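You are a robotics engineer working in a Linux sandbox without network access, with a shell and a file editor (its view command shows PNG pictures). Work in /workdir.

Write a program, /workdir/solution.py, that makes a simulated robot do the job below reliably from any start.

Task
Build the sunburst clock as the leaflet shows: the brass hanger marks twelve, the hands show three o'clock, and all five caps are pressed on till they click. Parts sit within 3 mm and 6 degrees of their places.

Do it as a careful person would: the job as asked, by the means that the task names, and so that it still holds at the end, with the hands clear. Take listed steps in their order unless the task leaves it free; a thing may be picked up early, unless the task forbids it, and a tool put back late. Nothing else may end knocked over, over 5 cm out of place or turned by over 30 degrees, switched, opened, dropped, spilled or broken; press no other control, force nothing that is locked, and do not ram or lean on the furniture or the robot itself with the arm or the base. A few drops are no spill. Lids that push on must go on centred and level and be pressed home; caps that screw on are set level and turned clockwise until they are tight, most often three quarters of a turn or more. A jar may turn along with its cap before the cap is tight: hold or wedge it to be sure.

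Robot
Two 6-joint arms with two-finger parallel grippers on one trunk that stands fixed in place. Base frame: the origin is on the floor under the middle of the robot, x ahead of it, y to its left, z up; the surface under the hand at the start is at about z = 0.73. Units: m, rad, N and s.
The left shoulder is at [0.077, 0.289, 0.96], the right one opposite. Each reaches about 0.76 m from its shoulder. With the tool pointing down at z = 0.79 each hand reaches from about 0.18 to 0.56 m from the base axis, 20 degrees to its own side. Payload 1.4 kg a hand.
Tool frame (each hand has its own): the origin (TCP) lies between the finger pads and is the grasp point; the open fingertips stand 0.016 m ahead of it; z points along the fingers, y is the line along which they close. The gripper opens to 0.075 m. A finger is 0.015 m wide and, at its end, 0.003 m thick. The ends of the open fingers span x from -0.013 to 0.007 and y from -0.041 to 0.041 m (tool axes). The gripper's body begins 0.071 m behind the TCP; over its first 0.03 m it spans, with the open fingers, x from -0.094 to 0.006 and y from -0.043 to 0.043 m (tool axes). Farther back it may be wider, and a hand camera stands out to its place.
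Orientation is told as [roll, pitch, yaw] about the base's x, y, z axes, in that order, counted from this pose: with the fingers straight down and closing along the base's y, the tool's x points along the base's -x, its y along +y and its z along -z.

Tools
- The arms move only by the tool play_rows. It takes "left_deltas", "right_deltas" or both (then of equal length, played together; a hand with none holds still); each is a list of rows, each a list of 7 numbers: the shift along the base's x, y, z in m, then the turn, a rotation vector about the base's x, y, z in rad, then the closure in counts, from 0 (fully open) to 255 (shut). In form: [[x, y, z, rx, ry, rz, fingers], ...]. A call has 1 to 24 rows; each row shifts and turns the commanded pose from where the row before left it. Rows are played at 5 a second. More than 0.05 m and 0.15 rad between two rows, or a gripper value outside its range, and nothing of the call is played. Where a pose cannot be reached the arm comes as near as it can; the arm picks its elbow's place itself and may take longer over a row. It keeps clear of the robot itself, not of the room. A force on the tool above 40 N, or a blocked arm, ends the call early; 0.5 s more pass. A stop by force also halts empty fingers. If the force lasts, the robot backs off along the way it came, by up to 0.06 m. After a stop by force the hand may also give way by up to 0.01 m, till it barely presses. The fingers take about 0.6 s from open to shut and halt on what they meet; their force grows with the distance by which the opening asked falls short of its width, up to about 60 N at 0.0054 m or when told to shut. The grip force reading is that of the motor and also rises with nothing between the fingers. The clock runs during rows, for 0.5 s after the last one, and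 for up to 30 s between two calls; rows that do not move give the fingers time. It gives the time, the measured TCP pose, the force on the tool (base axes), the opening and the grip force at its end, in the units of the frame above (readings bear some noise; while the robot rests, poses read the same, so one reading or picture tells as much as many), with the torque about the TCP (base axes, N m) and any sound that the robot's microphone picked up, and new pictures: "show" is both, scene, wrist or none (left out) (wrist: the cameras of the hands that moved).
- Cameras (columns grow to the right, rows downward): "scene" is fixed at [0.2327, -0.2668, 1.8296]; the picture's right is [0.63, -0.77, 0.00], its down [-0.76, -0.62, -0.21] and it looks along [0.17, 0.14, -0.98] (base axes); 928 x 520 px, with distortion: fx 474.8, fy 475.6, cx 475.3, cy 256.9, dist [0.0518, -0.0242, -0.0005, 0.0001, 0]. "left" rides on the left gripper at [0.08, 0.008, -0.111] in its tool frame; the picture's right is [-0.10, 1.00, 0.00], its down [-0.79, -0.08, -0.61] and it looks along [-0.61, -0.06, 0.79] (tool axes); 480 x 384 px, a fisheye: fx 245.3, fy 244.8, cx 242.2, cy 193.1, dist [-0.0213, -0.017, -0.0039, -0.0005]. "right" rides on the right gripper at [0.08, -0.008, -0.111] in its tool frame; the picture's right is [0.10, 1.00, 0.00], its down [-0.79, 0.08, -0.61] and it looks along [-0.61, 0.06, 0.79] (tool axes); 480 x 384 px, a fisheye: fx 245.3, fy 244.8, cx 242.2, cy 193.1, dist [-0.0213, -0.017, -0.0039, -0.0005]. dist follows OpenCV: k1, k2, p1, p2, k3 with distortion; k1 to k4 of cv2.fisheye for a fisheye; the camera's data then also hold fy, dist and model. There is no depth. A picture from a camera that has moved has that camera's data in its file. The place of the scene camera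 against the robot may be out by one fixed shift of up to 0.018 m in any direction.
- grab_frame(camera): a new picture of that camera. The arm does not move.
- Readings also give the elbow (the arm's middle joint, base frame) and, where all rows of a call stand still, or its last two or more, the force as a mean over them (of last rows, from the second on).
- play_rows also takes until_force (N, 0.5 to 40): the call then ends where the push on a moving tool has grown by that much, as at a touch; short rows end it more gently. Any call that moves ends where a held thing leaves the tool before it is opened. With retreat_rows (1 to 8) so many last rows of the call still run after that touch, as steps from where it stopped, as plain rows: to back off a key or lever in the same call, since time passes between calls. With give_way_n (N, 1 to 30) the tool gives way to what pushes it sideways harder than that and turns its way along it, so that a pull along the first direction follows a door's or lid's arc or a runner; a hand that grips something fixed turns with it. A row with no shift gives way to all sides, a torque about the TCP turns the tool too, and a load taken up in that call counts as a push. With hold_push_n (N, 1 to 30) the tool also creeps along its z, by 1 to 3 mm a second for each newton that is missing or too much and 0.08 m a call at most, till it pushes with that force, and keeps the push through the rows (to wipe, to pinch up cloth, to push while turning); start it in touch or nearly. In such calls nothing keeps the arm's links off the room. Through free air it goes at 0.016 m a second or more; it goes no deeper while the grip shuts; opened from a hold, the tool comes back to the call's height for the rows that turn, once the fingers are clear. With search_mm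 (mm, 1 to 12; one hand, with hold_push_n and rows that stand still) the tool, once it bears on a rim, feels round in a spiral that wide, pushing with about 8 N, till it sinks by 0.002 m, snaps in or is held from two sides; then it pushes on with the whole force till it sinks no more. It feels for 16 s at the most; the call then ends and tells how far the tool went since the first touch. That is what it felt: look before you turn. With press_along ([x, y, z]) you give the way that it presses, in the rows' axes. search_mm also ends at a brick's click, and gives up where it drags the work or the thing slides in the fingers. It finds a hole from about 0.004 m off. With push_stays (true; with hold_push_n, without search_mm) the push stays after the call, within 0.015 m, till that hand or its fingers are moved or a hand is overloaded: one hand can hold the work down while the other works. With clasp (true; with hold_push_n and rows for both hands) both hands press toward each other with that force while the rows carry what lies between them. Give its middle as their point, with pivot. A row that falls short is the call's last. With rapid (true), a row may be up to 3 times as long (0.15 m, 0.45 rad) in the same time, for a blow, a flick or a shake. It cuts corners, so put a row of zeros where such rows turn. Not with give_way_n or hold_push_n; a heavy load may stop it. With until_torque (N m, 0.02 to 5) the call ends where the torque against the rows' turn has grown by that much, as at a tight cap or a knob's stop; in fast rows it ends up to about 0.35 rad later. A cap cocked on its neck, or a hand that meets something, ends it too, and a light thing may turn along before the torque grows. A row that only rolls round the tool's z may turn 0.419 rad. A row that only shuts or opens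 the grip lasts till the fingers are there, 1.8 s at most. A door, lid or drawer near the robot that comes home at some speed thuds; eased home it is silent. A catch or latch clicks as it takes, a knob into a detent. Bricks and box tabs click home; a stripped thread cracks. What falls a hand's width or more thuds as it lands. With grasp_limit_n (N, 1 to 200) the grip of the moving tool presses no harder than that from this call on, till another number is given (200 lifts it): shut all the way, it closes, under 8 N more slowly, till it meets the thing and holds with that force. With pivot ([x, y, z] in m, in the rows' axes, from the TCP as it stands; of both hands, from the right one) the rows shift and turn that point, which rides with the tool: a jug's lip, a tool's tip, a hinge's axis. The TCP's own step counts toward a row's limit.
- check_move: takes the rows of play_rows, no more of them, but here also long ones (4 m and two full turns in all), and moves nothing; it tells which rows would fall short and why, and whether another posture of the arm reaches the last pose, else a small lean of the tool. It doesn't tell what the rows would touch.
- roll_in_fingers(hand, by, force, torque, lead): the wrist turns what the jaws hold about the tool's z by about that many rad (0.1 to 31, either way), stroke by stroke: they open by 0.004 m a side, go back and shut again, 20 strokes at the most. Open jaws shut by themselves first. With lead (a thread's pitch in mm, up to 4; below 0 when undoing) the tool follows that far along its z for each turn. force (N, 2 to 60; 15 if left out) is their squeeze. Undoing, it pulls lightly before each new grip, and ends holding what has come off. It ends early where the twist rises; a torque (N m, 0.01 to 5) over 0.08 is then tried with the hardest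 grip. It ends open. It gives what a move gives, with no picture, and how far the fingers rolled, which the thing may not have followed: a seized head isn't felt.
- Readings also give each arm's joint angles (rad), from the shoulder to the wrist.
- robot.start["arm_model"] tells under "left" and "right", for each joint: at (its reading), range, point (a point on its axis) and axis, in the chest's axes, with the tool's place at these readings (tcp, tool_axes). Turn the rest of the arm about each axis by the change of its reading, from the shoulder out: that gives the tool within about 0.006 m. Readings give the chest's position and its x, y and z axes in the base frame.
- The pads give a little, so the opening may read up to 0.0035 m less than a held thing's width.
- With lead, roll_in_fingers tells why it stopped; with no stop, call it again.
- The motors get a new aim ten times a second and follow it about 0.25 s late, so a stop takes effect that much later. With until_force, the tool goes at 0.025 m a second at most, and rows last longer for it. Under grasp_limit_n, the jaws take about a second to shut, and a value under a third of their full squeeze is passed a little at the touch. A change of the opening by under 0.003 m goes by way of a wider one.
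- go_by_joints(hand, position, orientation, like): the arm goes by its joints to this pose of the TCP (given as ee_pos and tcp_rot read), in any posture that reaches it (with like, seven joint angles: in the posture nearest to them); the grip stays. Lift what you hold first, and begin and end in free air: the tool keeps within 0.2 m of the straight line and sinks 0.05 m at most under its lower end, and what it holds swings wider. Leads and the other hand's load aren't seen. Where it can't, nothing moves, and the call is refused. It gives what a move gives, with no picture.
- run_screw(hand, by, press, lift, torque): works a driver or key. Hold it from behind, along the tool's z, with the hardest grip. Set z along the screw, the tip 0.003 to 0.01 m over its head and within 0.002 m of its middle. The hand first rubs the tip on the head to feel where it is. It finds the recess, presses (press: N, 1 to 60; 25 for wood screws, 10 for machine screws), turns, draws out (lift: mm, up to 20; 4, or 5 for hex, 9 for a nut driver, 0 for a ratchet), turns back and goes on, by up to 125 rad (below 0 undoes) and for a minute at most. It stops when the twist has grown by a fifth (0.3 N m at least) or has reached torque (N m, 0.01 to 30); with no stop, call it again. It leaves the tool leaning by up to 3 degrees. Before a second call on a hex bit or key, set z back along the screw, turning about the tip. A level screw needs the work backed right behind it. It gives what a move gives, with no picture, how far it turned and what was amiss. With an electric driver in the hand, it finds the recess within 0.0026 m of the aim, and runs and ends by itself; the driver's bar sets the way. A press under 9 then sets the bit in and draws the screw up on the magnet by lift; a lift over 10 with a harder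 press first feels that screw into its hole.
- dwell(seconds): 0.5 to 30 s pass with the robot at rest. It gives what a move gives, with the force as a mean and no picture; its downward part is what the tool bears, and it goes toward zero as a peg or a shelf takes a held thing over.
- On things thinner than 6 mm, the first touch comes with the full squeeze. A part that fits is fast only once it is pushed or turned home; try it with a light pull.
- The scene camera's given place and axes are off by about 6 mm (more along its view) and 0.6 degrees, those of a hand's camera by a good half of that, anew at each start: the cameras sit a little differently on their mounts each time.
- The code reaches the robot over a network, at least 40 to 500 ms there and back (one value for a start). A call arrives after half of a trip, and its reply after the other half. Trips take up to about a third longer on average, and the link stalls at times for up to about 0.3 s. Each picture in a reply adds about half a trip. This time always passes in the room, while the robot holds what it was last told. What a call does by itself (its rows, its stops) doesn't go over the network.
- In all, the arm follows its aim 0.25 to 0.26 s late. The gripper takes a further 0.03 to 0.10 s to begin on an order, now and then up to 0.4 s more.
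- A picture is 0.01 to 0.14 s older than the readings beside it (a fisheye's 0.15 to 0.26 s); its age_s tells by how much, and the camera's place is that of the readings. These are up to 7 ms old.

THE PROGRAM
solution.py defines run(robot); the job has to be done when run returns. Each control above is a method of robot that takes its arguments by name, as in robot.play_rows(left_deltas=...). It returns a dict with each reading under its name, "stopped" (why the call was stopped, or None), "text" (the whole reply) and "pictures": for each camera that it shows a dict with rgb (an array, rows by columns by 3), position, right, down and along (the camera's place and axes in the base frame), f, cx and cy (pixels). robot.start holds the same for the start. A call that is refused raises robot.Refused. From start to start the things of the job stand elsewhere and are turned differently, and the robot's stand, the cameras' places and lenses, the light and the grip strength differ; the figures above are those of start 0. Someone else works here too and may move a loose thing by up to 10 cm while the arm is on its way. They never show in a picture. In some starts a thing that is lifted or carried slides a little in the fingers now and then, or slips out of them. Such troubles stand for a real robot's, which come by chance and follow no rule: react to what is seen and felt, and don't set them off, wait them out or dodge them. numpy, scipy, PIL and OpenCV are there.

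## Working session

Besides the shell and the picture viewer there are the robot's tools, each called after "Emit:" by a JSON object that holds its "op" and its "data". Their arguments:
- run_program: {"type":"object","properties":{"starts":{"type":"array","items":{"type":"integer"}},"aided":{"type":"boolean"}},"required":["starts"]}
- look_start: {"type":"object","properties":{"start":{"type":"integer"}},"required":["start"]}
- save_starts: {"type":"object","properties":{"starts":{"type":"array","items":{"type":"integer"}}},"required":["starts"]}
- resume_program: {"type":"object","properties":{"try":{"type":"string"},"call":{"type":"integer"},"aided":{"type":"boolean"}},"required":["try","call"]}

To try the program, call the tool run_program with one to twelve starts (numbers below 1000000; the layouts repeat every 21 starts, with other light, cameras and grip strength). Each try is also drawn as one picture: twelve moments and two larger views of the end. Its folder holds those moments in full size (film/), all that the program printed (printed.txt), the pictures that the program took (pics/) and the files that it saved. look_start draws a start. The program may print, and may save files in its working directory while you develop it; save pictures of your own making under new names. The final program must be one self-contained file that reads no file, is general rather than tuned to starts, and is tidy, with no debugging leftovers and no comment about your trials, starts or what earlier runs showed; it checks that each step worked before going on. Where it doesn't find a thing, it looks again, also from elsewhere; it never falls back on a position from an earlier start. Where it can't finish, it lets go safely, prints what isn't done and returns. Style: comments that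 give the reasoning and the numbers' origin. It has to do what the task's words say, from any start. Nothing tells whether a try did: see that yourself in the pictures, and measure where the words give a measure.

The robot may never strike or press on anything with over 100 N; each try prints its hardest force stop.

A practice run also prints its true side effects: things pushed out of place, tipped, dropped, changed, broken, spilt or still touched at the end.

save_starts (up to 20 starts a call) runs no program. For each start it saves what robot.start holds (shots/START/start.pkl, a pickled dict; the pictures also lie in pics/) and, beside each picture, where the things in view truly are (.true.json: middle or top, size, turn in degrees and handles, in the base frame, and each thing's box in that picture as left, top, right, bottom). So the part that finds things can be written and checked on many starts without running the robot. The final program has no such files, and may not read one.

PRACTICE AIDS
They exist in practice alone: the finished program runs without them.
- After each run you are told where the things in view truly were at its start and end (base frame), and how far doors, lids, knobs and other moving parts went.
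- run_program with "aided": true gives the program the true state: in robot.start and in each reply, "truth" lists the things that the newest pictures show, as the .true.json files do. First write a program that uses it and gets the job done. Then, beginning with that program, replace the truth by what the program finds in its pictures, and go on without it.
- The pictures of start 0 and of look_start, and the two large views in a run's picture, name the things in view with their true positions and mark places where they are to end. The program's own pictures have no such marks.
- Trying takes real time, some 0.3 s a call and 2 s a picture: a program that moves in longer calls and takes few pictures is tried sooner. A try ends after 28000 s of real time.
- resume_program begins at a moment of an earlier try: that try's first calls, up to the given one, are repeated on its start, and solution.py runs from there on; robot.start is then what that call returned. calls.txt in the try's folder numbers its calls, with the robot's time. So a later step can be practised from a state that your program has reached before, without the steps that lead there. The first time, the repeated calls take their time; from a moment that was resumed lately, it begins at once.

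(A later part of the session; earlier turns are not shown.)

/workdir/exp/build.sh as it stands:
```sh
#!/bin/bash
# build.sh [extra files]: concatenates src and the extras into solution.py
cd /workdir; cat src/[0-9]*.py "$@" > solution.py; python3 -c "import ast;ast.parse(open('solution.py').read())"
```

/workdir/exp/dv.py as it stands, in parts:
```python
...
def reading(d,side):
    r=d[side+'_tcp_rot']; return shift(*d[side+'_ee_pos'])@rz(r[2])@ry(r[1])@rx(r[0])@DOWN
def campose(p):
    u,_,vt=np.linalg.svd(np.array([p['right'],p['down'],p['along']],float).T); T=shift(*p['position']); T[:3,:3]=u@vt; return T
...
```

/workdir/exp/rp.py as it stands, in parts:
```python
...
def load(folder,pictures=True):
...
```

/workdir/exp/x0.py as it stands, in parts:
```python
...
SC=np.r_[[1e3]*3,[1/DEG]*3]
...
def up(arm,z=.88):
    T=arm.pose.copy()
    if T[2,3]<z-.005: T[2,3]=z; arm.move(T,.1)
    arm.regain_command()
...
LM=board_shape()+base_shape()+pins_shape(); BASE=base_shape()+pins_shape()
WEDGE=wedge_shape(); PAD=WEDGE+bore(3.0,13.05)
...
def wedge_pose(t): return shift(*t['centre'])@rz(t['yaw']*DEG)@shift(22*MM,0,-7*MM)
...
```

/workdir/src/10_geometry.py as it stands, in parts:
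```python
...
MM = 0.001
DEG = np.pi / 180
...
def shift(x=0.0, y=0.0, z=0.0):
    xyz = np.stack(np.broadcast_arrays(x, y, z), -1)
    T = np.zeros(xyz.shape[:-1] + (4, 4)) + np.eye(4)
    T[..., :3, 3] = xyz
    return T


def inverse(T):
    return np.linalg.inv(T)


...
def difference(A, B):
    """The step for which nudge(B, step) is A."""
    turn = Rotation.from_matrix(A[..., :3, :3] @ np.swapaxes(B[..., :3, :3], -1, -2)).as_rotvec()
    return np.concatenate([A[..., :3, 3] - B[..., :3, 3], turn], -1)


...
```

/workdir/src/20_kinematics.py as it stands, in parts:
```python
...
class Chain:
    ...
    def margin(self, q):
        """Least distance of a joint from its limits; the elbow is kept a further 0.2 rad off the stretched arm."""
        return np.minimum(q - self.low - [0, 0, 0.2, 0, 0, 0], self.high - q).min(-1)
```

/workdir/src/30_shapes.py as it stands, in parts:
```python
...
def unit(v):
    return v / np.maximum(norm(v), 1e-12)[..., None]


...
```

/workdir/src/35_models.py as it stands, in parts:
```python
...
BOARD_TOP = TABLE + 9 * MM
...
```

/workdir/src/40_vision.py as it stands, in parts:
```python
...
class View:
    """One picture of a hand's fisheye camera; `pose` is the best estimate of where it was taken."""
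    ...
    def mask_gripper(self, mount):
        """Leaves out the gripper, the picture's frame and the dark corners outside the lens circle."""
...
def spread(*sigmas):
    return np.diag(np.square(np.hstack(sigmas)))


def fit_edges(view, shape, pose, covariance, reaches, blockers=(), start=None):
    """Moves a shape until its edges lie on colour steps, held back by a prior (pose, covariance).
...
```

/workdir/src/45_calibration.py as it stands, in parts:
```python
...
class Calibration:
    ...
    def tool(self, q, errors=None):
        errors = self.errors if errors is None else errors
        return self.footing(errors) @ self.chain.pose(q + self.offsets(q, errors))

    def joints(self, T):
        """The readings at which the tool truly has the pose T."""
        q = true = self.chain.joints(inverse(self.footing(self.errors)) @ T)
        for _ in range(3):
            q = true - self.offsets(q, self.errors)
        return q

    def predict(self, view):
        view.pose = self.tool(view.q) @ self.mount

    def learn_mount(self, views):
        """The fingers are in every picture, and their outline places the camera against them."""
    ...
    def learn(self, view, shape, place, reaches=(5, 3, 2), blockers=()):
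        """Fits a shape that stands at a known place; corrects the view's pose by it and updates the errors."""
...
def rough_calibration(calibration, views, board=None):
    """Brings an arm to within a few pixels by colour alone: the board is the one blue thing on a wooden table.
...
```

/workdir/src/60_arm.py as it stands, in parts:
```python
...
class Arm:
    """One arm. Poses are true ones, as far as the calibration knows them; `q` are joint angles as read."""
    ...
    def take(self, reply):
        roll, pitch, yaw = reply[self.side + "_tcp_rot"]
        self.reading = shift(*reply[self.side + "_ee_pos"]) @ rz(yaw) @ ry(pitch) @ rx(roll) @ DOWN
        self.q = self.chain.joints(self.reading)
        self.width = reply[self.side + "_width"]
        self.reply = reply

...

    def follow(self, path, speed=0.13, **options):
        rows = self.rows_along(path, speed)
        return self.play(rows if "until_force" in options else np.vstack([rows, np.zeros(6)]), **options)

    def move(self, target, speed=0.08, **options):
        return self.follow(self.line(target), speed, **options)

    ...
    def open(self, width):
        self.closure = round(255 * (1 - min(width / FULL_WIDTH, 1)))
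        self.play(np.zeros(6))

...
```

Emit:
{"op": "run_program", "data": {"starts": [5,6,19], "aided": true}}

```text
start 5: the program crashed; ended at 10 s after 5 calls; force stops 0; side effects: none; picture: runs/008_start5/film.png
truly, at the start (base frame, m): padauk clock wedge middle [0.277, 0.124, 0.737], turned 61.0 degrees; maple clock wedge middle [0.354, -0.522, 0.746], turned 53.0 degrees; walnut clock wedge middle [0.368, 0.304, 0.737], turned -124.0 degrees; padauk clock wedge middle [0.49, -0.623, 0.742], turned 87.0 degrees; maple clock wedge middle [0.687, 0.113, 0.737], turned -177.0 degrees; walnut clock wedge middle [0.335, -0.407, 0.746], turned -10.0 degrees; padauk clock wedge middle [0.465, -0.004, 0.746], turned 180.0 degrees; maple clock wedge middle [0.683, -0.564, 0.737], turned 83.0 degrees; walnut clock wedge middle [0.51, 0.219, 0.745], turned 102.0 degrees; padauk clock wedge middle [0.381, -0.629, 0.737], turned 7.0 degrees; maple clock wedge middle [0.414, 0.089, 0.746], turned -24.0 degrees; walnut clock wedge middle [0.475, -0.409, 0.746], turned 98.0 degrees; clock rosette middle [0.297, -0.274, 0.735], turned 7.0 degrees; short hour hand middle [0.565, -0.418, 0.75], turned -90.0 degrees; long minute hand middle [0.597, -0.518, 0.75], turned -90.0 degrees; brass clock cap middle [0.543, 0.054, 0.745], turned -31.0 degrees
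truly, at the end (base frame, m): padauk clock wedge middle [0.277, 0.124, 0.737], turned 61.0 degrees; maple clock wedge middle [0.354, -0.522, 0.746], turned 53.0 degrees; walnut clock wedge middle [0.368, 0.304, 0.737], turned -124.0 degrees; padauk clock wedge middle [0.49, -0.623, 0.742], turned 87.0 degrees; maple clock wedge middle [0.687, 0.113, 0.737], turned -177.0 degrees; walnut clock wedge middle [0.335, -0.407, 0.746], turned -10.0 degrees; padauk clock wedge middle [0.465, -0.004, 0.746], turned 180.0 degrees; maple clock wedge middle [0.683, -0.564, 0.737], turned 83.0 degrees; walnut clock wedge middle [0.51, 0.219, 0.745], turned 102.0 degrees; padauk clock wedge middle [0.381, -0.629, 0.737], turned 7.0 degrees; maple clock wedge middle [0.414, 0.089, 0.746], turned -24.0 degrees; walnut clock wedge middle [0.475, -0.409, 0.746], turned 98.0 degrees; clock rosette middle [0.297, -0.274, 0.735], turned 7.0 degrees; short hour hand middle [0.565, -0.418, 0.75], turned -90.0 degrees; long minute hand middle [0.597, -0.518, 0.75], turned -90.0 degrees; brass clock cap middle [0.543, 0.054, 0.745], turned -31.0 degrees
cpu 0
Traceback (most recent call last):
  File "solution.py", line 798, in run
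    _run(Recorder(robot))
    ~~~~^^^^^^^^^^^^^^^^^
  File "solution.py", line 726, in run
    R,L,board=setup(robot); cal=R.calibration; ok=lambda T:R.chain.margin(cal.joints(T))>.05
              ~~~~~^^^^^^^
  File "solution.py", line 697, in setup
    swing(R,polar(R,*p)); V.append(R.look())
                                   ~~~~~~^^
  File "solution.py", line 663, in look
    self.take(self.robot.grab_frame(camera=self.side))
    ~~~~~~~~~^^^^^^^^^^^^^^^^^^^^^^^^^^^^^^^^^^^^^^^^^
  File "solution.py", line 588, in take
    roll, pitch, yaw = reply[self.side + "_tcp_rot"]
                       ~~~~~^^^^^^^^^^^^^^^^^^^^^^^^
KeyError: 'right_tcp_rot'

start 6: the program crashed; ended at 10 s after 5 calls; force stops 0; side effects: none; picture: runs/008_start6/film.png
truly, at the start (base frame, m): padauk clock wedge middle [0.483, -0.012, 0.746], turned 180.0 degrees; maple clock wedge middle [0.357, -0.552, 0.746], turned 102.0 degrees; walnut clock wedge middle [0.293, -0.16, 0.737], turned 124.0 degrees; padauk clock wedge middle [0.668, -0.556, 0.737], turned -106.0 degrees; maple clock wedge middle [0.652, 0.124, 0.74], turned -98.0 degrees; walnut clock wedge middle [0.297, -0.448, 0.742], turned -151.0 degrees; padauk clock wedge middle [0.377, 0.072, 0.746], turned 180.0 degrees; maple clock wedge middle [0.466, -0.472, 0.746], turned -115.0 degrees; walnut clock wedge middle [0.377, 0.156, 0.746], turned 0.0 degrees; padauk clock wedge middle [0.429, -0.657, 0.737], turned -159.0 degrees; maple clock wedge middle [0.522, 0.122, 0.746], turned 135.0 degrees; walnut clock wedge middle [0.483, -0.368, 0.746], turned 180.0 degrees; clock rosette middle [0.674, -0.194, 0.735], turned 18.0 degrees; short hour hand middle [0.565, -0.418, 0.75], turned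 -90.0 degrees; long minute hand middle [0.597, -0.518, 0.75], turned -90.0 degrees; brass clock cap middle [0.332, 0.237, 0.736], turned 21.0 degrees
truly, at the end (base frame, m): padauk clock wedge middle [0.483, -0.012, 0.746], turned 180.0 degrees; maple clock wedge middle [0.357, -0.552, 0.746], turned 102.0 degrees; walnut clock wedge middle [0.293, -0.16, 0.737], turned 124.0 degrees; padauk clock wedge middle [0.668, -0.556, 0.737], turned -106.0 degrees; maple clock wedge middle [0.652, 0.124, 0.74], turned -98.0 degrees; walnut clock wedge middle [0.297, -0.448, 0.742], turned -151.0 degrees; padauk clock wedge middle [0.377, 0.072, 0.746], turned 180.0 degrees; maple clock wedge middle [0.466, -0.472, 0.746], turned -115.0 degrees; walnut clock wedge middle [0.377, 0.156, 0.746], turned 0.0 degrees; padauk clock wedge middle [0.429, -0.657, 0.737], turned -159.0 degrees; maple clock wedge middle [0.522, 0.122, 0.746], turned 135.0 degrees; walnut clock wedge middle [0.483, -0.368, 0.746], turned 180.0 degrees; clock rosette middle [0.674, -0.194, 0.735], turned 18.0 degrees; short hour hand middle [0.565, -0.418, 0.75], turned -90.0 degrees; long minute hand middle [0.597, -0.518, 0.75], turned -90.0 degrees; brass clock cap middle [0.332, 0.237, 0.736], turned 21.0 degrees
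cpu 0
Traceback (most recent call last):
  File "solution.py", line 798, in run
    _run(Recorder(robot))
    ~~~~^^^^^^^^^^^^^^^^^
  File "solution.py", line 726, in run
    R,L,board=setup(robot); cal=R.calibration; ok=lambda T:R.chain.margin(cal.joints(T))>.05
              ~~~~~^^^^^^^
  File "solution.py", line 697, in setup
    swing(R,polar(R,*p)); V.append(R.look())
                                   ~~~~~~^^
  File "solution.py", line 663, in look
    self.take(self.robot.grab_frame(camera=self.side))
    ~~~~~~~~~^^^^^^^^^^^^^^^^^^^^^^^^^^^^^^^^^^^^^^^^^
  File "solution.py", line 588, in take
    roll, pitch, yaw = reply[self.side + "_tcp_rot"]
                       ~~~~~^^^^^^^^^^^^^^^^^^^^^^^^
KeyError: 'right_tcp_rot'

start 19: the program crashed; ended at 9 s after 5 calls; force stops 0; side effects: none; picture: runs/008_start19/film.png
truly, at the start (base frame, m): padauk clock wedge middle [0.483, -0.012, 0.746], turned 180.0 degrees; maple clock wedge middle [0.464, -0.603, 0.742], turned 8.0 degrees; walnut clock wedge middle [0.381, 0.159, 0.746], turned -17.0 degrees; padauk clock wedge middle [0.433, -0.379, 0.746], turned -178.0 degrees; maple clock wedge middle [0.265, 0.072, 0.737], turned -69.0 degrees; walnut clock wedge middle [0.64, -0.245, 0.741], turned 89.0 degrees; padauk clock wedge middle [0.377, 0.072, 0.746], turned 180.0 degrees; maple clock wedge middle [0.355, -0.621, 0.737], turned -38.0 degrees; walnut clock wedge middle [0.502, 0.26, 0.737], turned -65.0 degrees; padauk clock wedge middle [0.306, -0.406, 0.743], turned -121.0 degrees; maple clock wedge middle [0.547, 0.077, 0.746], turned 138.0 degrees; walnut clock wedge middle [0.282, -0.274, 0.74], turned 32.0 degrees; clock rosette middle [0.743, -0.439, 0.735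], turned 63.0 degrees; short hour hand middle [0.565, -0.418, 0.75], turned -90.0 degrees; long minute hand middle [0.597, -0.518, 0.75], turned -90.0 degrees; brass clock cap middle [0.499, 0.151, 0.745], turned -49.0 degrees
truly, at the end (base frame, m): padauk clock wedge middle [0.483, -0.012, 0.746], turned 180.0 degrees; maple clock wedge middle [0.464, -0.603, 0.742], turned 8.0 degrees; walnut clock wedge middle [0.381, 0.159, 0.746], turned -17.0 degrees; padauk clock wedge middle [0.433, -0.379, 0.746], turned -178.0 degrees; maple clock wedge middle [0.265, 0.072, 0.737], turned -69.0 degrees; walnut clock wedge middle [0.64, -0.245, 0.741], turned 89.0 degrees; padauk clock wedge middle [0.377, 0.072, 0.746], turned 180.0 degrees; maple clock wedge middle [0.355, -0.621, 0.737], turned -38.0 degrees; walnut clock wedge middle [0.502, 0.26, 0.737], turned -65.0 degrees; padauk clock wedge middle [0.306, -0.406, 0.743], turned -121.0 degrees; maple clock wedge middle [0.547, 0.077, 0.746], turned 138.0 degrees; walnut clock wedge middle [0.282, -0.274, 0.74], turned 32.0 degrees; clock rosette middle [0.743, -0.439, 0.735], turned 63.0 degrees; short hour hand middle [0.565, -0.418, 0.75], turned -90.0 degrees; long minute hand middle [0.597, -0.518, 0.75], turned -90.0 degrees; brass clock cap middle [0.499, 0.151, 0.745], turned -49.0 degrees
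cpu 1
Traceback (most recent call last):
  File "solution.py", line 798, in run
    _run(Recorder(robot))
    ~~~~^^^^^^^^^^^^^^^^^
  File "solution.py", line 726, in run
    R,L,board=setup(robot); cal=R.calibration; ok=lambda T:R.chain.margin(cal.joints(T))>.05
              ~~~~~^^^^^^^
  File "solution.py", line 697, in setup
    swing(R,polar(R,*p)); V.append(R.look())
                                   ~~~~~~^^
  File "solution.py", line 663, in look
    self.take(self.robot.grab_frame(camera=self.side))
    ~~~~~~~~~^^^^^^^^^^^^^^^^^^^^^^^^^^^^^^^^^^^^^^^^^
  File "solution.py", line 588, in take
    roll, pitch, yaw = reply[self.side + "_tcp_rot"]
                       ~~~~~^^^^^^^^^^^^^^^^^^^^^^^^
KeyError: 'right_tcp_rot'
```

```bash
cd /workdir && python3 - <<'E'
p='src/60_arm.py'; s=open(p).read()
s=s.replace('''        self.take(self.robot.grab_frame(camera=self.side))
        view = View(self.reply["pictures"][self.side], self.q, self.width)
''','''        view = View(self.robot.grab_frame(camera=self.side)["pictures"][self.side], self.q, self.width)
''')
open(p,'w').write(s)
E
exp/build.sh exp/x0.py exp/x1.py exp/rec.py; cd exp; python3 -c "
import rp
L=rp.load('/workdir/runs/008_start5',False)
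for n,k,r in L[1:]: print(n,r.keys() if n=='grab_frame' else '',r['text'][:330])"
```

```text
go_by_joints  clock: 1.1
left_ee_pos: [0.2985, 0.1497, 1.0175]
left_tcp_rot: [-0.007, 0.0, -0.002]
left_ft_force: [0.6, -0.9, -0.2]
left_torque: [0.0, 0.03, -0.03]
left_width: 0.0749
left_grasp_force: 0.0
left_joint angles: [0.487, 0.19, 0.0, 1.468, 1.482, 1.566, 0.485]
left_elbow: [0.1217, 0.2669, 1.2191]
right_ee_pos: [0.2657, -0.4589, 0.96
go_by_joints  clock: 2.2
left_ee_pos: [0.2985, 0.1497, 1.0175]
left_tcp_rot: [-0.007, 0.0, -0.002]
left_ft_force: [0.2, 0.3, -0.5]
left_torque: [0.04, 0.0, 0.0]
left_width: 0.0749
left_grasp_force: 0.0
left_joint angles: [0.487, 0.19, 0.0, 1.468, 1.482, 1.566, 0.485]
left_elbow: [0.1217, 0.2669, 1.2191]
right_ee_pos: [0.2657, -0.4589, 0.9607]
play_rows  clock: 6.5
left_ee_pos: [0.288, 0.4613, 0.9498]
left_tcp_rot: [0.014, 0.009, 0.607]
left_ft_force: [1.4, -0.9, 1.7]
left_torque: [-0.04, 0.05, 0.07]
left_width: 0.0749
left_grasp_force: 0.0
left_joint angles: [-0.607, 0.208, 0.0, 1.717, 1.225, 1.585, 0.002]
left_elbow: [0.1209, 0.3421, 1.218]
right_ee_pos: [0.2657, -0.4589, 0.96
play_rows  clock: 9.3
left_ee_pos: [0.2879, 0.4617, 0.9496]
left_tcp_rot: [0.014, 0.007, 0.607]
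left_ft_force: [0.4, -0.7, 1.7]
left_torque: [0.01, 0.03, 0.04]
left_width: 0.0749
left_grasp_force: 0.0
left_joint angles: [-0.609, 0.208, 0.0, 1.717, 1.223, 1.585, 0.0]
left_elbow: [0.1209, 0.3431, 1.218]
right_ee_pos: [0.3189, -0.4512, 0.8992
grab_frame dict_keys(['stopped', 'text', 'taken', 'truth', 'pictures']) taken
```

Emit:
{"op": "run_program", "data": {"starts": [5], "aided": true}}

```text
start 5: the program crashed; ended at 38 s after 18 calls; force stops 0; side effects: none; picture: runs/009_start5/film.png
truly, at the start (base frame, m): padauk clock wedge middle [0.277, 0.124, 0.737], turned 61.0 degrees; maple clock wedge middle [0.354, -0.522, 0.746], turned 53.0 degrees; walnut clock wedge middle [0.368, 0.304, 0.737], turned -124.0 degrees; padauk clock wedge middle [0.49, -0.623, 0.742], turned 87.0 degrees; maple clock wedge middle [0.687, 0.113, 0.737], turned -177.0 degrees; walnut clock wedge middle [0.335, -0.407, 0.746], turned -10.0 degrees; padauk clock wedge middle [0.465, -0.004, 0.746], turned 180.0 degrees; maple clock wedge middle [0.683, -0.564, 0.737], turned 83.0 degrees; walnut clock wedge middle [0.51, 0.219, 0.745], turned 102.0 degrees; padauk clock wedge middle [0.381, -0.629, 0.737], turned 7.0 degrees; maple clock wedge middle [0.414, 0.089, 0.746], turned -24.0 degrees; walnut clock wedge middle [0.475, -0.409, 0.746], turned 98.0 degrees; clock rosette middle [0.297, -0.274, 0.735], turned 7.0 degrees; short hour hand middle [0.565, -0.418, 0.75], turned -90.0 degrees; long minute hand middle [0.597, -0.518, 0.75], turned -90.0 degrees; brass clock cap middle [0.543, 0.054, 0.745], turned -31.0 degrees
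truly, at the end (base frame, m): padauk clock wedge middle [0.277, 0.124, 0.737], turned 61.0 degrees; maple clock wedge middle [0.354, -0.522, 0.746], turned 53.0 degrees; walnut clock wedge middle [0.368, 0.304, 0.737], turned -124.0 degrees; padauk clock wedge middle [0.49, -0.623, 0.742], turned 87.0 degrees; maple clock wedge middle [0.687, 0.113, 0.737], turned -177.0 degrees; walnut clock wedge middle [0.335, -0.407, 0.746], turned -10.0 degrees; padauk clock wedge middle [0.465, -0.004, 0.746], turned 180.0 degrees; maple clock wedge middle [0.683, -0.564, 0.737], turned 83.0 degrees; walnut clock wedge middle [0.51, 0.219, 0.745], turned 102.0 degrees; padauk clock wedge middle [0.381, -0.629, 0.737], turned 7.0 degrees; maple clock wedge middle [0.414, 0.089, 0.746], turned -24.0 degrees; walnut clock wedge middle [0.475, -0.409, 0.746], turned 98.0 degrees; clock rosette middle [0.297, -0.274, 0.735], turned 7.0 degrees; short hour hand middle [0.565, -0.418, 0.75], turned -90.0 degrees; long minute hand middle [0.597, -0.518, 0.75], turned -90.0 degrees; brass clock cap middle [0.543, 0.054, 0.745], turned -31.0 degrees
cpu 1
Traceback (most recent call last):
  File "solution.py", line 797, in run
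    _run(Recorder(robot))
    ~~~~^^^^^^^^^^^^^^^^^
  File "solution.py", line 736, in run
    R.open(.062); goto(R,shift(z=.04)@P@G); v=R.look(); cal.learn(v,LM,board,blockers=placed+[(LM,board)]); cal.predict(v)
                  ~~~~^^^^^^^^^^^^^^^^^^^^
  File "solution.py", line 686, in goto
    up(arm,z); H=T.copy(); H[2,3]=max(z,T[2,3]); swing(arm,H)
                                                 ~~~~~^^^^^^^
  File "solution.py", line 679, in swing
    q=arm.calibration.joints(T); assert arm.chain.margin(q)>0,q
                                        ^^^^^^^^^^^^^^^^^^^^^
AssertionError: [ 0.6  1.4 -0.2  2.  -0.   0.6]
```

```bash
cd /workdir && python3 - <<'E'
p='src/60_arm.py'; s=open(p).read()
s=s.replace('''    def follow(self''','''    def raised(self, T, z):
        """The pose T lifted to the height z, and drawn towards the shoulder as far as the arm's reach asks."""
        inward = np.arange(0, 0.15, 0.005)[:, None] * unit(self.chain.root[:2] - T[:2, 3])
        poses = shift(*inward.T, max(z - T[2, 3], 0)) @ T
        return poses[np.argmax(np.minimum(self.chain.margin(self.calibration.joints(poses)), 0.04))]

    def follow(self''')
open(p,'w').write(s)
p='exp/x0.py'; s=open(p).read()
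s=s.replace("T[2,3]=z; arm.move(T,.1)","arm.move(arm.raised(T,z),.1)").replace("H=T.copy(); H[2,3]=max(z,T[2,3]); swing","H=arm.raised(T,z); swing")
open(p,'w').write(s)
p='exp/x1.py'; s=open(p).read()
s=s.replace("ok=lambda T:R.chain.margin(cal.joints(T))>.05","ok=lambda T:R.chain.margin(cal.joints(shift(z=np.array([0,.04]))@T)).min()>.04")
open(p,'w').write(s)
E
exp/build.sh exp/x0.py exp/x1.py exp/rec.py; cat runs/009_start5/log.txt
```

```text
cal [ 0.1  0.9  0.6 -3.9  0.   1.3] [np.float64(0.7), np.float64(0.65), np.float64(0.64), np.float64(0.73), np.float64(0.7), np.float64(0.66)]
--- 1 padauk clock wedge -> 6 yaw 180 lean 0 force 15
```

Emit:
{"op": "run_program", "data": {"starts": [5], "aided": true}}

```text
start 5: the program ran to its end; ended at 495 s after 214 calls; force stops 0; side effects: none; picture: runs/010_start5/film.png
truly, at the start (base frame, m): padauk clock wedge middle [0.277, 0.124, 0.737], turned 61.0 degrees; maple clock wedge middle [0.354, -0.522, 0.746], turned 53.0 degrees; walnut clock wedge middle [0.368, 0.304, 0.737], turned -124.0 degrees; padauk clock wedge middle [0.49, -0.623, 0.742], turned 87.0 degrees; maple clock wedge middle [0.687, 0.113, 0.737], turned -177.0 degrees; walnut clock wedge middle [0.335, -0.407, 0.746], turned -10.0 degrees; padauk clock wedge middle [0.465, -0.004, 0.746], turned 180.0 degrees; maple clock wedge middle [0.683, -0.564, 0.737], turned 83.0 degrees; walnut clock wedge middle [0.51, 0.219, 0.745], turned 102.0 degrees; padauk clock wedge middle [0.381, -0.629, 0.737], turned 7.0 degrees; maple clock wedge middle [0.414, 0.089, 0.746], turned -24.0 degrees; walnut clock wedge middle [0.475, -0.409, 0.746], turned 98.0 degrees; clock rosette middle [0.297, -0.274, 0.735], turned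 7.0 degrees; short hour hand middle [0.565, -0.418, 0.75], turned -90.0 degrees; long minute hand middle [0.597, -0.518, 0.75], turned -90.0 degrees; brass clock cap middle [0.543, 0.054, 0.745], turned -31.0 degrees
truly, at the end (base frame, m): padauk clock wedge middle [0.281, 0.129, 0.737], turned 63.0 degrees; maple clock wedge middle [0.398, -0.17, 0.782], turned 175.0 degrees; walnut clock wedge middle [0.368, 0.304, 0.737], turned -124.0 degrees; padauk clock wedge middle [0.49, -0.623, 0.742], turned 87.0 degrees; maple clock wedge middle [0.687, 0.113, 0.737], turned -177.0 degrees; walnut clock wedge middle [0.423, -0.134, 0.787], turned 122.0 degrees; padauk clock wedge middle [0.406, -0.188, 0.768], turned -174.0 degrees; maple clock wedge middle [0.683, -0.564, 0.737], turned 83.0 degrees; walnut clock wedge middle [0.51, 0.219, 0.744], turned 102.0 degrees; padauk clock wedge middle [0.438, -0.122, 0.777], turned 68.0 degrees; maple clock wedge middle [0.431, -0.241, 0.773], turned -121.0 degrees; walnut clock wedge middle [0.465, -0.345, 0.746], turned 98.0 degrees; clock rosette middle [0.297, -0.274, 0.735], turned 7.0 degrees; short hour hand middle [0.565, -0.418, 0.75], turned -90.0 degrees; long minute hand middle [0.597, -0.518, 0.75], turned -90.0 degrees; brass clock cap middle [0.543, 0.054, 0.745], turned -31.0 degrees
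cpu 4
```

```bash
cd /workdir && head -48 runs/010_start5/log.txt | cut -c1-330; cat > exp/sh.py <<'E'
import sys,cv2,numpy as np
f=sys.argv[1]; cols=int(sys.argv[2]); sc=float(sys.argv[3]); ims=[]
for n in sys.argv[4:]:
    im=cv2.imread(f'/workdir/runs/{f}/{n}.png' if f!='-' else n)
    if im is None: continue
    im=cv2.resize(im,None,fx=sc,fy=sc,interpolation=cv2.INTER_AREA); n=n[-24:]
    cv2.putText(im,n,(4,14),0,.5,(0,0,0),3); cv2.putText(im,n,(4,14),0,.5,(0,255,255),1); ims.append(im)
while len(ims)%cols: ims.append(ims[0]*0)
cv2.imwrite('/workdir/view/m.png',np.vstack([np.hstack(ims[i:i+cols]) for i in range(0,len(ims),cols)]))
E
python3 exp/sh.py 010_start5 4 .7 {1,2}{a,b,c,d}
```

```text
cal [ 0.1  0.9  0.6 -3.9  0.   1.2] [np.float64(0.7), np.float64(0.66), np.float64(0.67), np.float64(0.72), np.float64(0.69), np.float64(0.65)]
--- 1 padauk clock wedge -> 6 yaw 180 lean 8 force 15
fit [-1.5  2.6  0.3  0.  -0.  -0.1] 0.79
land [-1.   0.2  0.7 -0.   0.4  0.1]
settled [-0.2  0.4 -1.2  0.1 -0.1  0.2]
width 44.1 moved [-0.7 -0.4 -0.1 -0.1  0.2 -0.2]
lifted inhand vs plan [ 0.1  0.8  1.9 -0.4  0.4 -1.6] sd [0.3 0.1 0.4 0.6 0.3 0.2] sup 0.81 w 44.1 vs truth [-0.9  3.3  1.1] 0.4 tilt 0.1/0.0
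above inhand vs plan [ 0.3  0.8  2.1 -0.3  0.6 -1.6] sd [0.3 0.1 0.4 0.6 0.3 0.2] sup 0.75 w 44.1 vs truth [ 0.4  0.1 -0.3] 0.0 tilt 0.5/1.0
base [-0.3  0.3  0.7  0.2 -0.2 -0.1] 0.63
ready by arm [ 0.8  0.4 20.9  0.1 -0.2  0. ] truth [ 1.  1. 21.  0.] 0 F [ 3.8  1.8 -0.5] t 71.0
None | clock: 91.2 left_ee_pos: [0.2851, 0.4622, 0.9475] left_tcp_rot: [0.012, 0.019, 0.613] left_ft_force: [-0.3, 0.0, 0.1] left_mean force: [-0.28, -0.48, 0.56] left_torque: [0.0, 0.02, 0.05] left_width: 0.0749 left_grasp_force: 0.0 left_joint angles: [-0.616, 0.213, 0.0, 1.721, 1.225, 1.583, -0.003] left_elbow: [0.1219, 0.344
searched by arm [-4.5  0.4 -2.1 -2.5  8.1 -0.6] truth [1.  0.4 2.  1. ] 2 F [ 4.1  3.7 11.7] t 91.2
after inhand vs plan [ 1.1  1.   0.5 -1.2 -3.4  1.5] sd [0.5 0.1 0.4 0.6 0.4 0.2] sup 0.49 w 42.2 vs truth [ 4.   0.3 -3.7] 1.4 tilt 5.4/2.0
released by arm [-3.1 -1.4 -3.4 -3.7  4.   3.5] truth [1.  0.4 1.  1. ] 0 F [ 1.7  2.6 12.5] t 93.2
up by arm [30.8  8.8 11.3 -2.5 -2.8  3.3] truth [0.9 0.3 1.  6. ] 0 F [ 1.6  2.1 -4.1] t 95.6
--- 2 maple clock wedge -> 7 yaw 180 lean 0 force 15
fit [ 3.9 -0.9 -2.9  0.2 -0.1 -0.1] 0.48
land [-2.2  1.5 -0.9  0.1  0.5 -0.2]
settled [-0.1  0.6  0.4  0.1  0.1  0.1]
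width 41.8 moved [ 0.7  0.   0.8  0.1 -0.1  0.2]
lifted inhand vs plan [ 4.   0.4  2.9 -1.3  0.1 -0. ] sd [0.2 0.2 0.4 0.6 0.8 0.2] sup 0.78 w 41.8 vs truth [6.8 2.5 1.4] 0.1 tilt 1.2/0.0
above inhand vs plan [ 4.4  0.6  3.5 -0.2 -0.2 -0.2] sd [0.2 0.1 0.4 0.8 0.5 0.2] sup 0.72 w 41.8 vs truth [-0.3  3.8  0.5] -0.3 tilt 1.7/2.0
base [-1.2  2.2 -1.4 -0.2 -0.   0.2] 0.33
ready by arm [ 0.2  1.2 14.6  0.5 -0.3  0.1] truth [ 0.9  4.  14.  -0. ] 4 F [5.6 0.2 6.5] t 144.4
None | clock: 162.3 left_ee_pos: [0.2852, 0.4626, 0.9468] left_tcp_rot: [0.012, 0.019, 0.613] left_ft_force: [-0.3, -0.6, 0.1] left_mean force: [-0.2, -0.24, 0.24] left_torque: [0.02, 0.06, 0.03] left_width: 0.0749 left_grasp_force: 0.1 left_joint angles: [-0.618, 0.215, 0.0, 1.723, 1.225, 1.583, -0.005] left_elbow: [0.1219, 0.3
searched by arm [-0.8  1.7 13.5  1.2  0.  -0.3] truth [ 1.8  4.5 14.  -0. ] 4 F [-4.6 -2.   9.8] t 162.3
after inhand vs plan [ 6.2  0.9  5.3  1.7  1.  -0.3] sd [0.2 0.1 0.4 0.8 0.5 0.2] sup 0.76 w 41.0 vs truth [0.6 4.2 0.2] -0.1 tilt 3.5/4.0
released by arm [ 0.7 -1.3 15.6  2.2  1.1 -0.4] truth [ 1.9  2.3 12.  -0. ] 17 F [-2.  -0.7 10.6] t 164.3
up by arm [ 5.4  4.7 27.3  3.6 -0.2 -0.4] truth [ 2.7  3.9 12.   3. ] 17 F [-0.4  0.2 -3.4] t 166.6
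--- 3 padauk clock wedge -> 9 yaw 0 lean 0 force 15
fit [-1.4 -4.4  2.1  0.  -0.   0. ] 0.76
land [-1.   1.2 -0.8  0.   0.1 -0.1]
settled [ 1.1 -0.2 -0.2 -0.1 -0.2  0. ]
width 39.5 moved [ 1.2 -1.4  4.9 -0.1 -0.1  0. ]
lifted inhand vs plan [ 2.6 -0.1 -9.   3.2 -1.7 -0. ] sd [0.3 0.1 0.5 0.5 0.9 0.2] sup 0.67 w 39.5 vs truth [-1.4 -3.  -5.2] -0.0 tilt 3.5/0.0
above inhand vs plan [ 2.7 -0.  -9.9  3.1 -1.5  0.1] sd [0.1 0.3 0.5 0.9 0.5 0.2] sup 0.53 w 39.5 vs truth [ 3.7 -3.2 -6.6] 0.1 tilt 0.5/3.0
base [ 2.8 -0.9  0.4 -0.5 -0.7 -0.4] 0.5
ready by arm [-1.3  0.9 20.4  0.4  0.   0. ] truth [ 2.  3. 27. -0.] 4 F [-1.4 -1.2 -1.5] t 213.0
None | clock: 232.8 left_ee_pos: [0.2853, 0.4627, 0.9467] left_tcp_rot: [0.012, 0.02, 0.611] left_ft_force: [-0.3, -0.1, -0.1] left_mean force: [-0.12, -0.23, 0.13] left_torque: [0.04, 0.05, 0.0] left_width: 0.0749 left_grasp_force: 0.0 left_joint angles: [-0.618, 0.215, 0.0, 1.723, 1.223, 1.583, -0.005] left_elbow: [0.1219, 0.3
searched by arm [ 8.5 -9.7  7.  -8.6 -4.4  0.6] truth [15.8 -8.1 26.  -8. ] 27 F [-4.2 -1.1 10.1] t 232.8
after inhand vs plan [ 4.   0.8 -8.3  4.4 -5.4 -0.8] sd [0.2 0.7 0.8 1.6 0.8 0.4] sup 0.30 w 38.8 vs truth [  5.8  -7.8 -20.9] 8.3 tilt 11.2/27.0
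released by arm [ 1.7  5.2 -8.2 -4.5 -6.4  0.3] truth [14. -6. 27. -0.] 79 F [-1.1 -1.1  7.1] t 234.7
up by arm [-12.7  28.6   6.5   0.6  -3.3  -0.2] truth [11.  21.2 11.  -2. ] 28 F [ 1.4  1.1 -2.2] t 237.0
--- 4 walnut clock wedge -> 8 yaw 0 lean 0 force 15
fit [-0.2 -0.7  1.2  0.3 -0.1  0.1] 0.65
land [-2.1  0.4 -1.3 -0.2  0.5 -0. ]
settled [ 0.3  0.1  0.1  0.  -0.  -0.1]
width 41.4 moved [-2.5  1.  -3.   0.3  0.5 -0.2]
```

View /workdir/view/m.png

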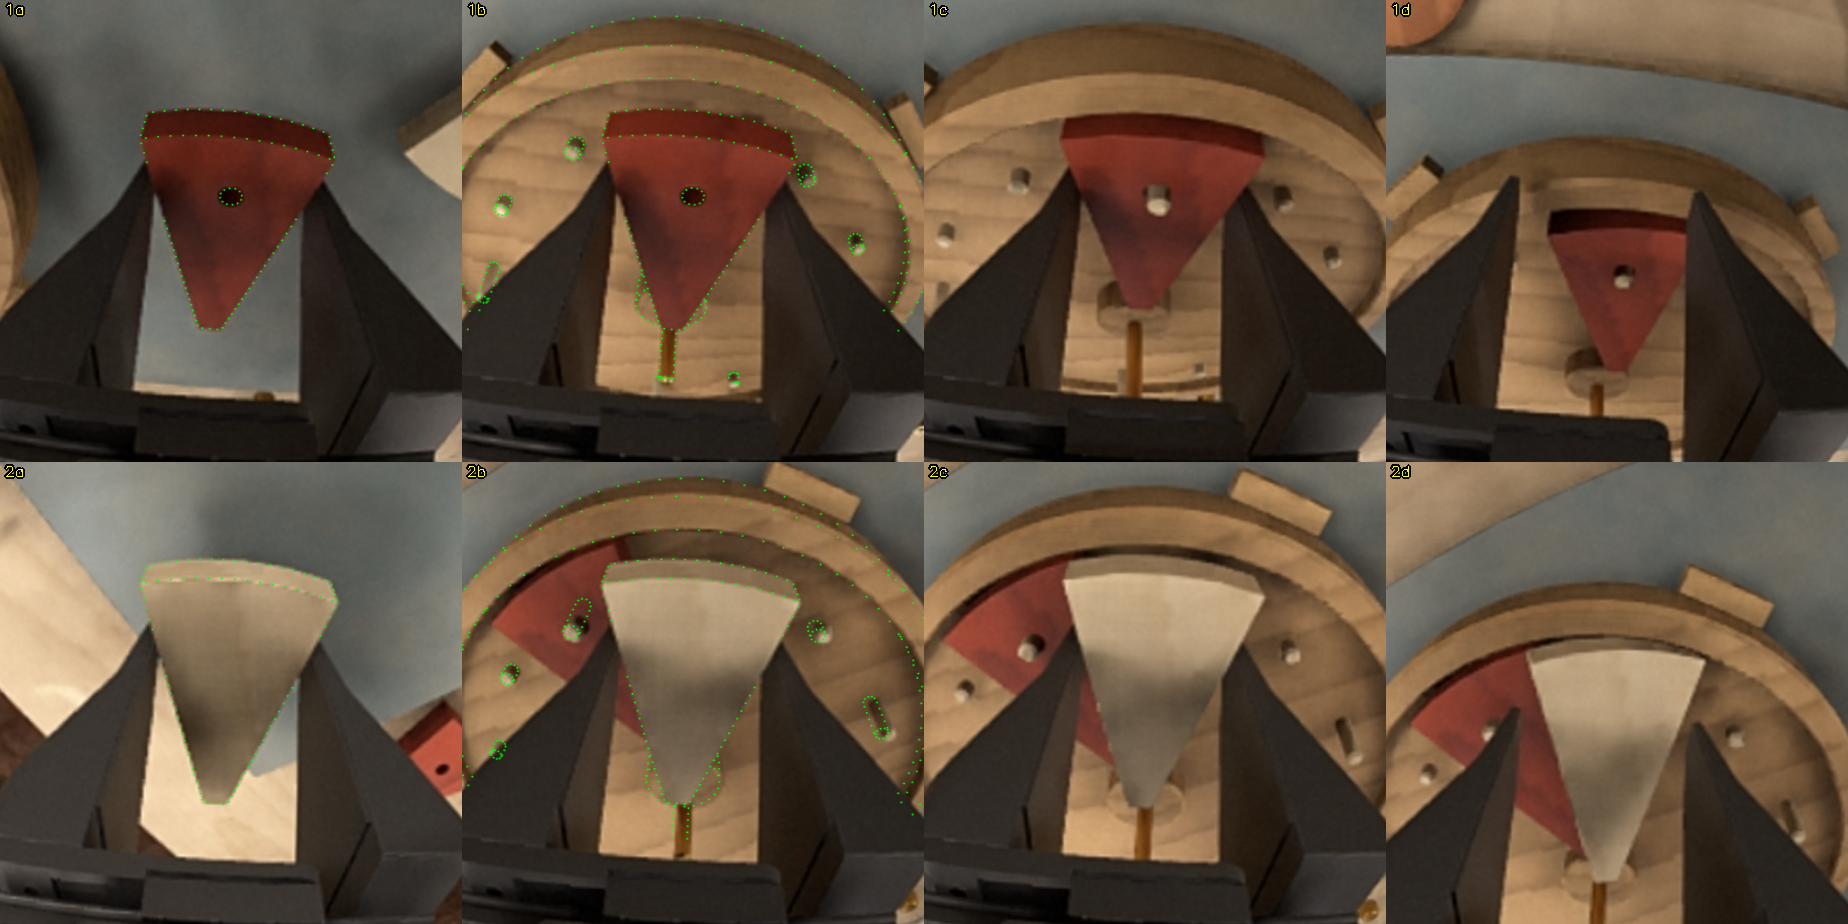

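```bash
cd /workdir/exp && cat > a1.py <<'E'
from dv import *
L=rp.load('/workdir/runs/010_start5'); st=L[0][2]
for n,k,r in L:
    if 'search_mm' in k: print([(a,b) for a,b in r.items() if not a.startswith(('left','right','chest','truth','text','pictures'))], r['text'].split('chest axes')[-1].split('\n',1)[-1][:300])
class Rb: start=st
R=Arm(Rb,'right'); m0=R.calibration.mount; cal=R.calibration; V=[]; last=st
for i,(n,k,r) in enumerate(L):
    if n=='grab_frame':
        p=r['pictures']['right']; T=campose(p)@inverse(m0); v=View(p,R.chain.joints(T),last['right_width']); v.creep=difference(T,reading(last,'right')); v.i=i; V.append(v); v.truth=r['truth']
    else: last=r
cal.learn_mount(V[:6])
for v in V: v.mask_gripper(cal.mount)
board=shift(.463,-.19,BOARD_TOP); rough_calibration(cal,V[:6],board)
for p in range(2):
    cal.covariance=cal.basis@cal.basis.T; F=[cal.learn(v,LM,board,(9,6,4,2.5) if p==0 else (5,3,2),[(LM,board)]) for v in V[:6]]
for v in V[:32]:
    cal.predict(v); P0=v.pose
    bl=[(LM,board)]+[(WEDGE,wedge_pose(t)) for t in v.truth if 'wedge' in t['name']]
    f=fit_edges(v,LM,board,spread([8*MM]*3,[1.5*DEG]*3),(14,10,7,4,2.5),bl); P=board@inverse(f.pose)@P0
    T=P@inverse(cal.mount); dq=cal.joints(T)-v.q
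    print(v.i,'creep',v.creep[:3]*1e3,'q',v.q/DEG,'err',difference(T,cal.tool(v.q))*SC,'dq',dq/DEG,'%.2f'%f.support,f.count)
E
OMP_NUM_THREADS=1 python3 a1.py
```

```text
[('stopped', None), ('clock', 91.2), ('the right tool went since the first touch', [0.0012, -0.0002, -0.0007])] : [[1.0, 0.0, 0.0001], [0.0, 1.0, -0.0001], [-0.0001, 0.0001, 1.0]]
[('stopped', None), ('clock', 162.3), ('the right tool went since the first touch', [0.0, 0.0002, -0.0003])] : [[1.0, 0.0, 0.0001], [0.0, 1.0, 0.0], [-0.0001, 0.0, 1.0]]
[('stopped', None), ('clock', 232.8), ('the right tool went since the first touch', [0.0021, 0.0048, -0.0078])] : [[1.0, 0.0, 0.0001], [0.0, 1.0, -0.0001], [-0.0001, 0.0001, 1.0]]
[('stopped', None), ('clock', 305.4), ('the right tool went since the first touch', [0.0007, 0.0005, 0.0002])] : [[1.0, 0.0, 0.0002], [0.0, 1.0, 0.0], [-0.0002, 0.0, 1.0]]
[('stopped', 'stopped in row 3 (right hand): it sank and bears again, or is held from two sides; the commanded pose is now the measured one'), ('clock', 357.9), ('the right tool went since the first touch', [0.0039, 0.0071, -0.0163]), ('stopped in row 3 (right hand)', 'it sank and bears again, or is held from two sides; the commanded pose is now the measured one')] stopped in row 3 (right hand): it sank and bears again, or is held from two sides; the commanded pose is now the measured one
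[('stopped', 'stopped in row 3 (right hand): it sank and bears again, or is held from two sides; the commanded pose is now the measured one'), ('clock', 418.1), ('the right tool went since the first touch', [0.0032, 0.0016, -0.008]), ('stopped in row 3 (right hand)', 'it sank and bears again, or is held from two sides; the commanded pose is now the measured one')] stopped in row 3 (right hand): it sank and bears again, or is held from two sides; the commanded pose is now the measured one
[('stopped', None), ('clock', 485.3), ('the right tool went since the first touch', [0.0007, -0.0002, -0.0002])] : [[1.0, 0.0, 0.0002], [0.0, 1.0, -0.0001], [-0.0002, 0.0001, 1.0]]
5 creep [ 0.1   0.12 -0.11] q [-30.05  18.67  87.75  74.2    0.33  -0.22] err [-0.41 -0.02 -0.11  0.    0.02 -0.11] dq [-0.04 -0.04  0.09 -0.02  0.01  0.06] 0.70 588
7 creep [-0.22  0.66  0.22] q [ 5.16  9.94 99.33 75.93 -0.23 -0.12] err [ 0.95 -0.52 -0.04 -0.07 -0.03 -0.11] dq [-0.1   0.17 -0.19  0.    0.07  0.02] 0.68 389
9 creep [ 0.11 -0.12 -0.01] q [-10.64  33.2   73.34  48.76   1.9  -45.98] err [ 0.2   2.77  0.21  0.11 -0.3   0.13] dq [ 0.29 -0.31  0.52 -0.48 -0.07  0.21] 0.70 546
11 creep [-0.31 -0.25  0.21] q [21.84 19.   81.12 67.69 -0.36  0.  ] err [ 0.82 -1.15  0.55 -0.12 -0.03 -0.03] dq [-0.15  0.06 -0.22  0.17  0.09 -0.16] 0.73 700
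13 creep [-0.08 -0.06  0.09] q [ 30.68  24.78  79.21  64.26   0.83 -54.16] err [ 0.09 -0.73  0.4  -0.    0.2  -0.17] dq [-0.14  0.09 -0.26  0.36 -0.09  0.06] 0.70 461
16 creep [0.07 0.04 0.19] q [ 15.29  41.67  64.34  66.92 -16.94  39.96] err [-1.06  0.24 -0.78  0.03  0.02  0.3 ] dq [ 0.06 -0.05  0.27 -0.15 -0.08 -0.24] 0.68 544
21 creep [-0.03  0.29  0.4 ] q [35.26 62.37 36.35 77.95  4.2  33.93] err [-0.22 -2.21 -1.54 -0.29  0.1   0.05] dq [-0.12 -0.05  0.46 -0.17  0.17 -0.2 ] 0.64 468
29 creep [-0.1  -0.29  0.11] q [35.74 63.18 37.97 75.7   4.37 34.42] err [-0.52 -2.25 -2.26 -0.35  0.05  0.13] dq [-0.08 -0.07  0.66 -0.36  0.24 -0.23] 0.60 470
33 creep [-0.2  -0.22 -0.06] q [17.58 31.63 92.23 52.52  2.4  14.65] err [-0.17  0.29 -1.05 -0.32 -0.05  0.15] dq [ 0.21  0.16  0.03 -0.13  0.33  0.02] 0.66 378
37 creep [-0.07 -0.15  0.27] q [17.4  31.34 93.03 51.6   2.05 14.52] err [-0.16 -0.16 -1.68 -0.32 -0.03  0.09] dq [ 0.13  0.22  0.1  -0.25  0.32 -0.  ] 0.64 382
39 creep [-0.07 -0.01  0.27] q [ 17.17  28.6  104.5   34.1    2.13  14.96] err [ 1.52  0.79 -1.11 -0.13 -0.35  0.07] dq [ 0.16  0.26 -0.05 -0.51  0.25  0.02] 0.57 412
41 creep [-0.01 -0.49  0.29] q [ 17.21  28.5  104.55  34.09   1.48  14.09] err [ 1.37  1.69 -1.08  0.03 -0.34  0.12] dq [ 0.24  0.25 -0.05 -0.55  0.1   0.09] 0.60 356
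43 creep [-4.25 -2.47  0.26] q [ 16.8   25.66 104.68  44.86   0.94  13.98] err [ 0.14  1.02 -1.4  -0.12  0.07  0.12] dq [ 0.22  0.36 -0.15 -0.1   0.11  0.08] 0.57 233
50 creep [ 0.08 -0.69  0.33] q [-40.41  34.    90.    59.41   0.64  85.36] err [-0.48  1.1  -1.09  0.26  0.5   0.23] dq [ 0.14  0.38 -0.36  0.54  0.13 -0.08] 0.69 39
56 creep [ 0.17 -0.31  0.19] q [-40.13  36.12  89.53  57.71   0.31  85.61] err [-1.23  1.17 -0.63  0.13  0.33 -0.01] dq [0.06 0.02 0.13 0.19 0.11 0.08] 0.70 31
60 creep [-0.05  0.01  0.24] q [18.03 41.08 77.54 66.16  0.61 46.91] err [ 1.74 -1.67 -1.37 -0.35  0.4  -0.27] dq [-0.23  0.76 -0.95  0.68  0.22  0.05] 0.57 361
66 creep [ 0.18 -0.2  -0.16] q [18.17 41.25 79.75 62.77  0.39 46.44] err [ 1.44 -1.92 -1.09 -0.52  0.43 -0.34] dq [-0.2   0.7  -0.94  0.82  0.37  0.15] 0.56 360
68 creep [ 0.26 -0.25  0.41] q [18.26 41.65 79.13 63.39  1.03 46.88] err [ 0.56 -1.25 -1.02 -0.57  0.31 -0.03] dq [-0.01  0.52 -0.65  0.61  0.46  0.03] 0.55 355
70 creep [ 0.4  -0.1   0.27] q [18.26 41.64 79.09 62.82  0.38 46.88] err [ 0.6  -0.73 -0.96 -0.49  0.31 -0.12] dq [ 0.02  0.52 -0.68  0.61  0.38  0.14] 0.54 331
72 creep [ 0.12  0.25 -0.02] q [18.23 40.6  78.33 66.45  0.37 46.87] err [ 1.28 -0.49 -1.54 -0.43  0.35 -0.06] dq [-0.    0.76 -0.91  0.62  0.31  0.07] 0.57 351
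78 creep [0.03 0.13 0.22] q [-39.26  64.07  36.43  82.73   0.45 -47.61] err [ 0.19  2.85  0.06  0.01  0.02 -0.11] dq [ 0.26 -0.52  1.02 -0.47  0.01  0.37] 0.66 410
86 creep [ 0.13 -0.2   0.16] q [-39.8   65.8   34.35  82.77   0.45 -48.08] err [-0.43  2.29 -0.53  0.13  0.14 -0.21] dq [ 0.15 -0.27  0.68 -0.21 -0.01  0.36] 0.66 352
90 creep [-0.19  0.24  0.25] q [ 30.23  49.96  58.44  73.16   2.37 -61.01] err [ 1.92 -1.25 -0.81 -0.36  0.83 -0.22] dq [-0.3   1.28 -2.13  1.75 -0.11 -0.08] 0.59 316
96 creep [-0.31 -0.38  0.21] q [ 30.02  50.23  58.36  72.47   3.12 -60.8 ] err [ 1.11  0.45 -1.38 -0.36  0.86 -0.08] dq [-0.06  1.36 -2.15  1.72 -0.12  0.01] 0.61 319
98 creep [-0.43 -0.    0.11] q [ 30.78  44.3   73.26  53.25   3.92 -60.86] err [3.58 1.61 0.34 0.07 0.12 0.01] dq [-0.1   0.78 -1.56  0.84 -0.15 -0.09] 0.59 300
100 creep [-0.4  -0.14  0.44] q [ 30.89  45.94  74.14  54.23   4.16 -60.86] err [ 3.08  0.7  -0.64 -0.24  0.33 -0.22] dq [-0.11  1.02 -1.77  1.17  0.06  0.11] 0.54 313
102 creep [-0.42 -0.66  0.4 ] q [ 30.79  44.36  73.13  62.84   4.15 -60.51] err [ 1.96  0.3  -1.04 -0.65  0.71 -0.21] dq [-0.03  1.35 -2.1   1.73  0.21  0.17] 0.62 363
108 creep [ 0.18 -0.02  0.03] q [-18.8   31.64  94.19  57.52   0.43 -10.06] err [ 0.41  1.45 -0.43 -0.12  0.31 -0.  ] dq [ 0.34  0.26 -0.25  0.25  0.21  0.34] 0.63 480
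115 creep [-0.04  0.03  0.4 ] q [-19.08  33.34  94.5   55.92  -0.28 -10.11] err [ 0.46  0.34 -0.97 -0.05  0.29 -0.13] dq [ 0.12  0.4  -0.34  0.2   0.15  0.26] 0.63 500
120 creep [-0.47 -0.1   0.55] q [ 30.93  40.7   76.76  67.2   -0.21 -90.19] err [ 0.37  0.39 -0.99 -0.26  0.68 -0.18] dq [-0.03  0.82 -1.2   1.11 -0.14  0.14] 0.48 319
126 creep [-0.3  -0.47  0.34] q [ 30.77  40.89  76.72  67.23  -0.4  -90.74] err [ 0.33  0.74 -0.12 -0.32  0.66 -0.01] dq [ 0.04  0.75 -1.29  1.27 -0.06  0.05] 0.52 312
128 creep [-0.11 -0.08 -0.01] q [ 31.87  42.91  73.58  70.11   1.24 -89.13] err [ 0.63 -2.58  0.22 -0.52  0.42 -0.28] dq [-0.27  0.43 -0.73  0.94  0.23  0.02] 0.55 314
```

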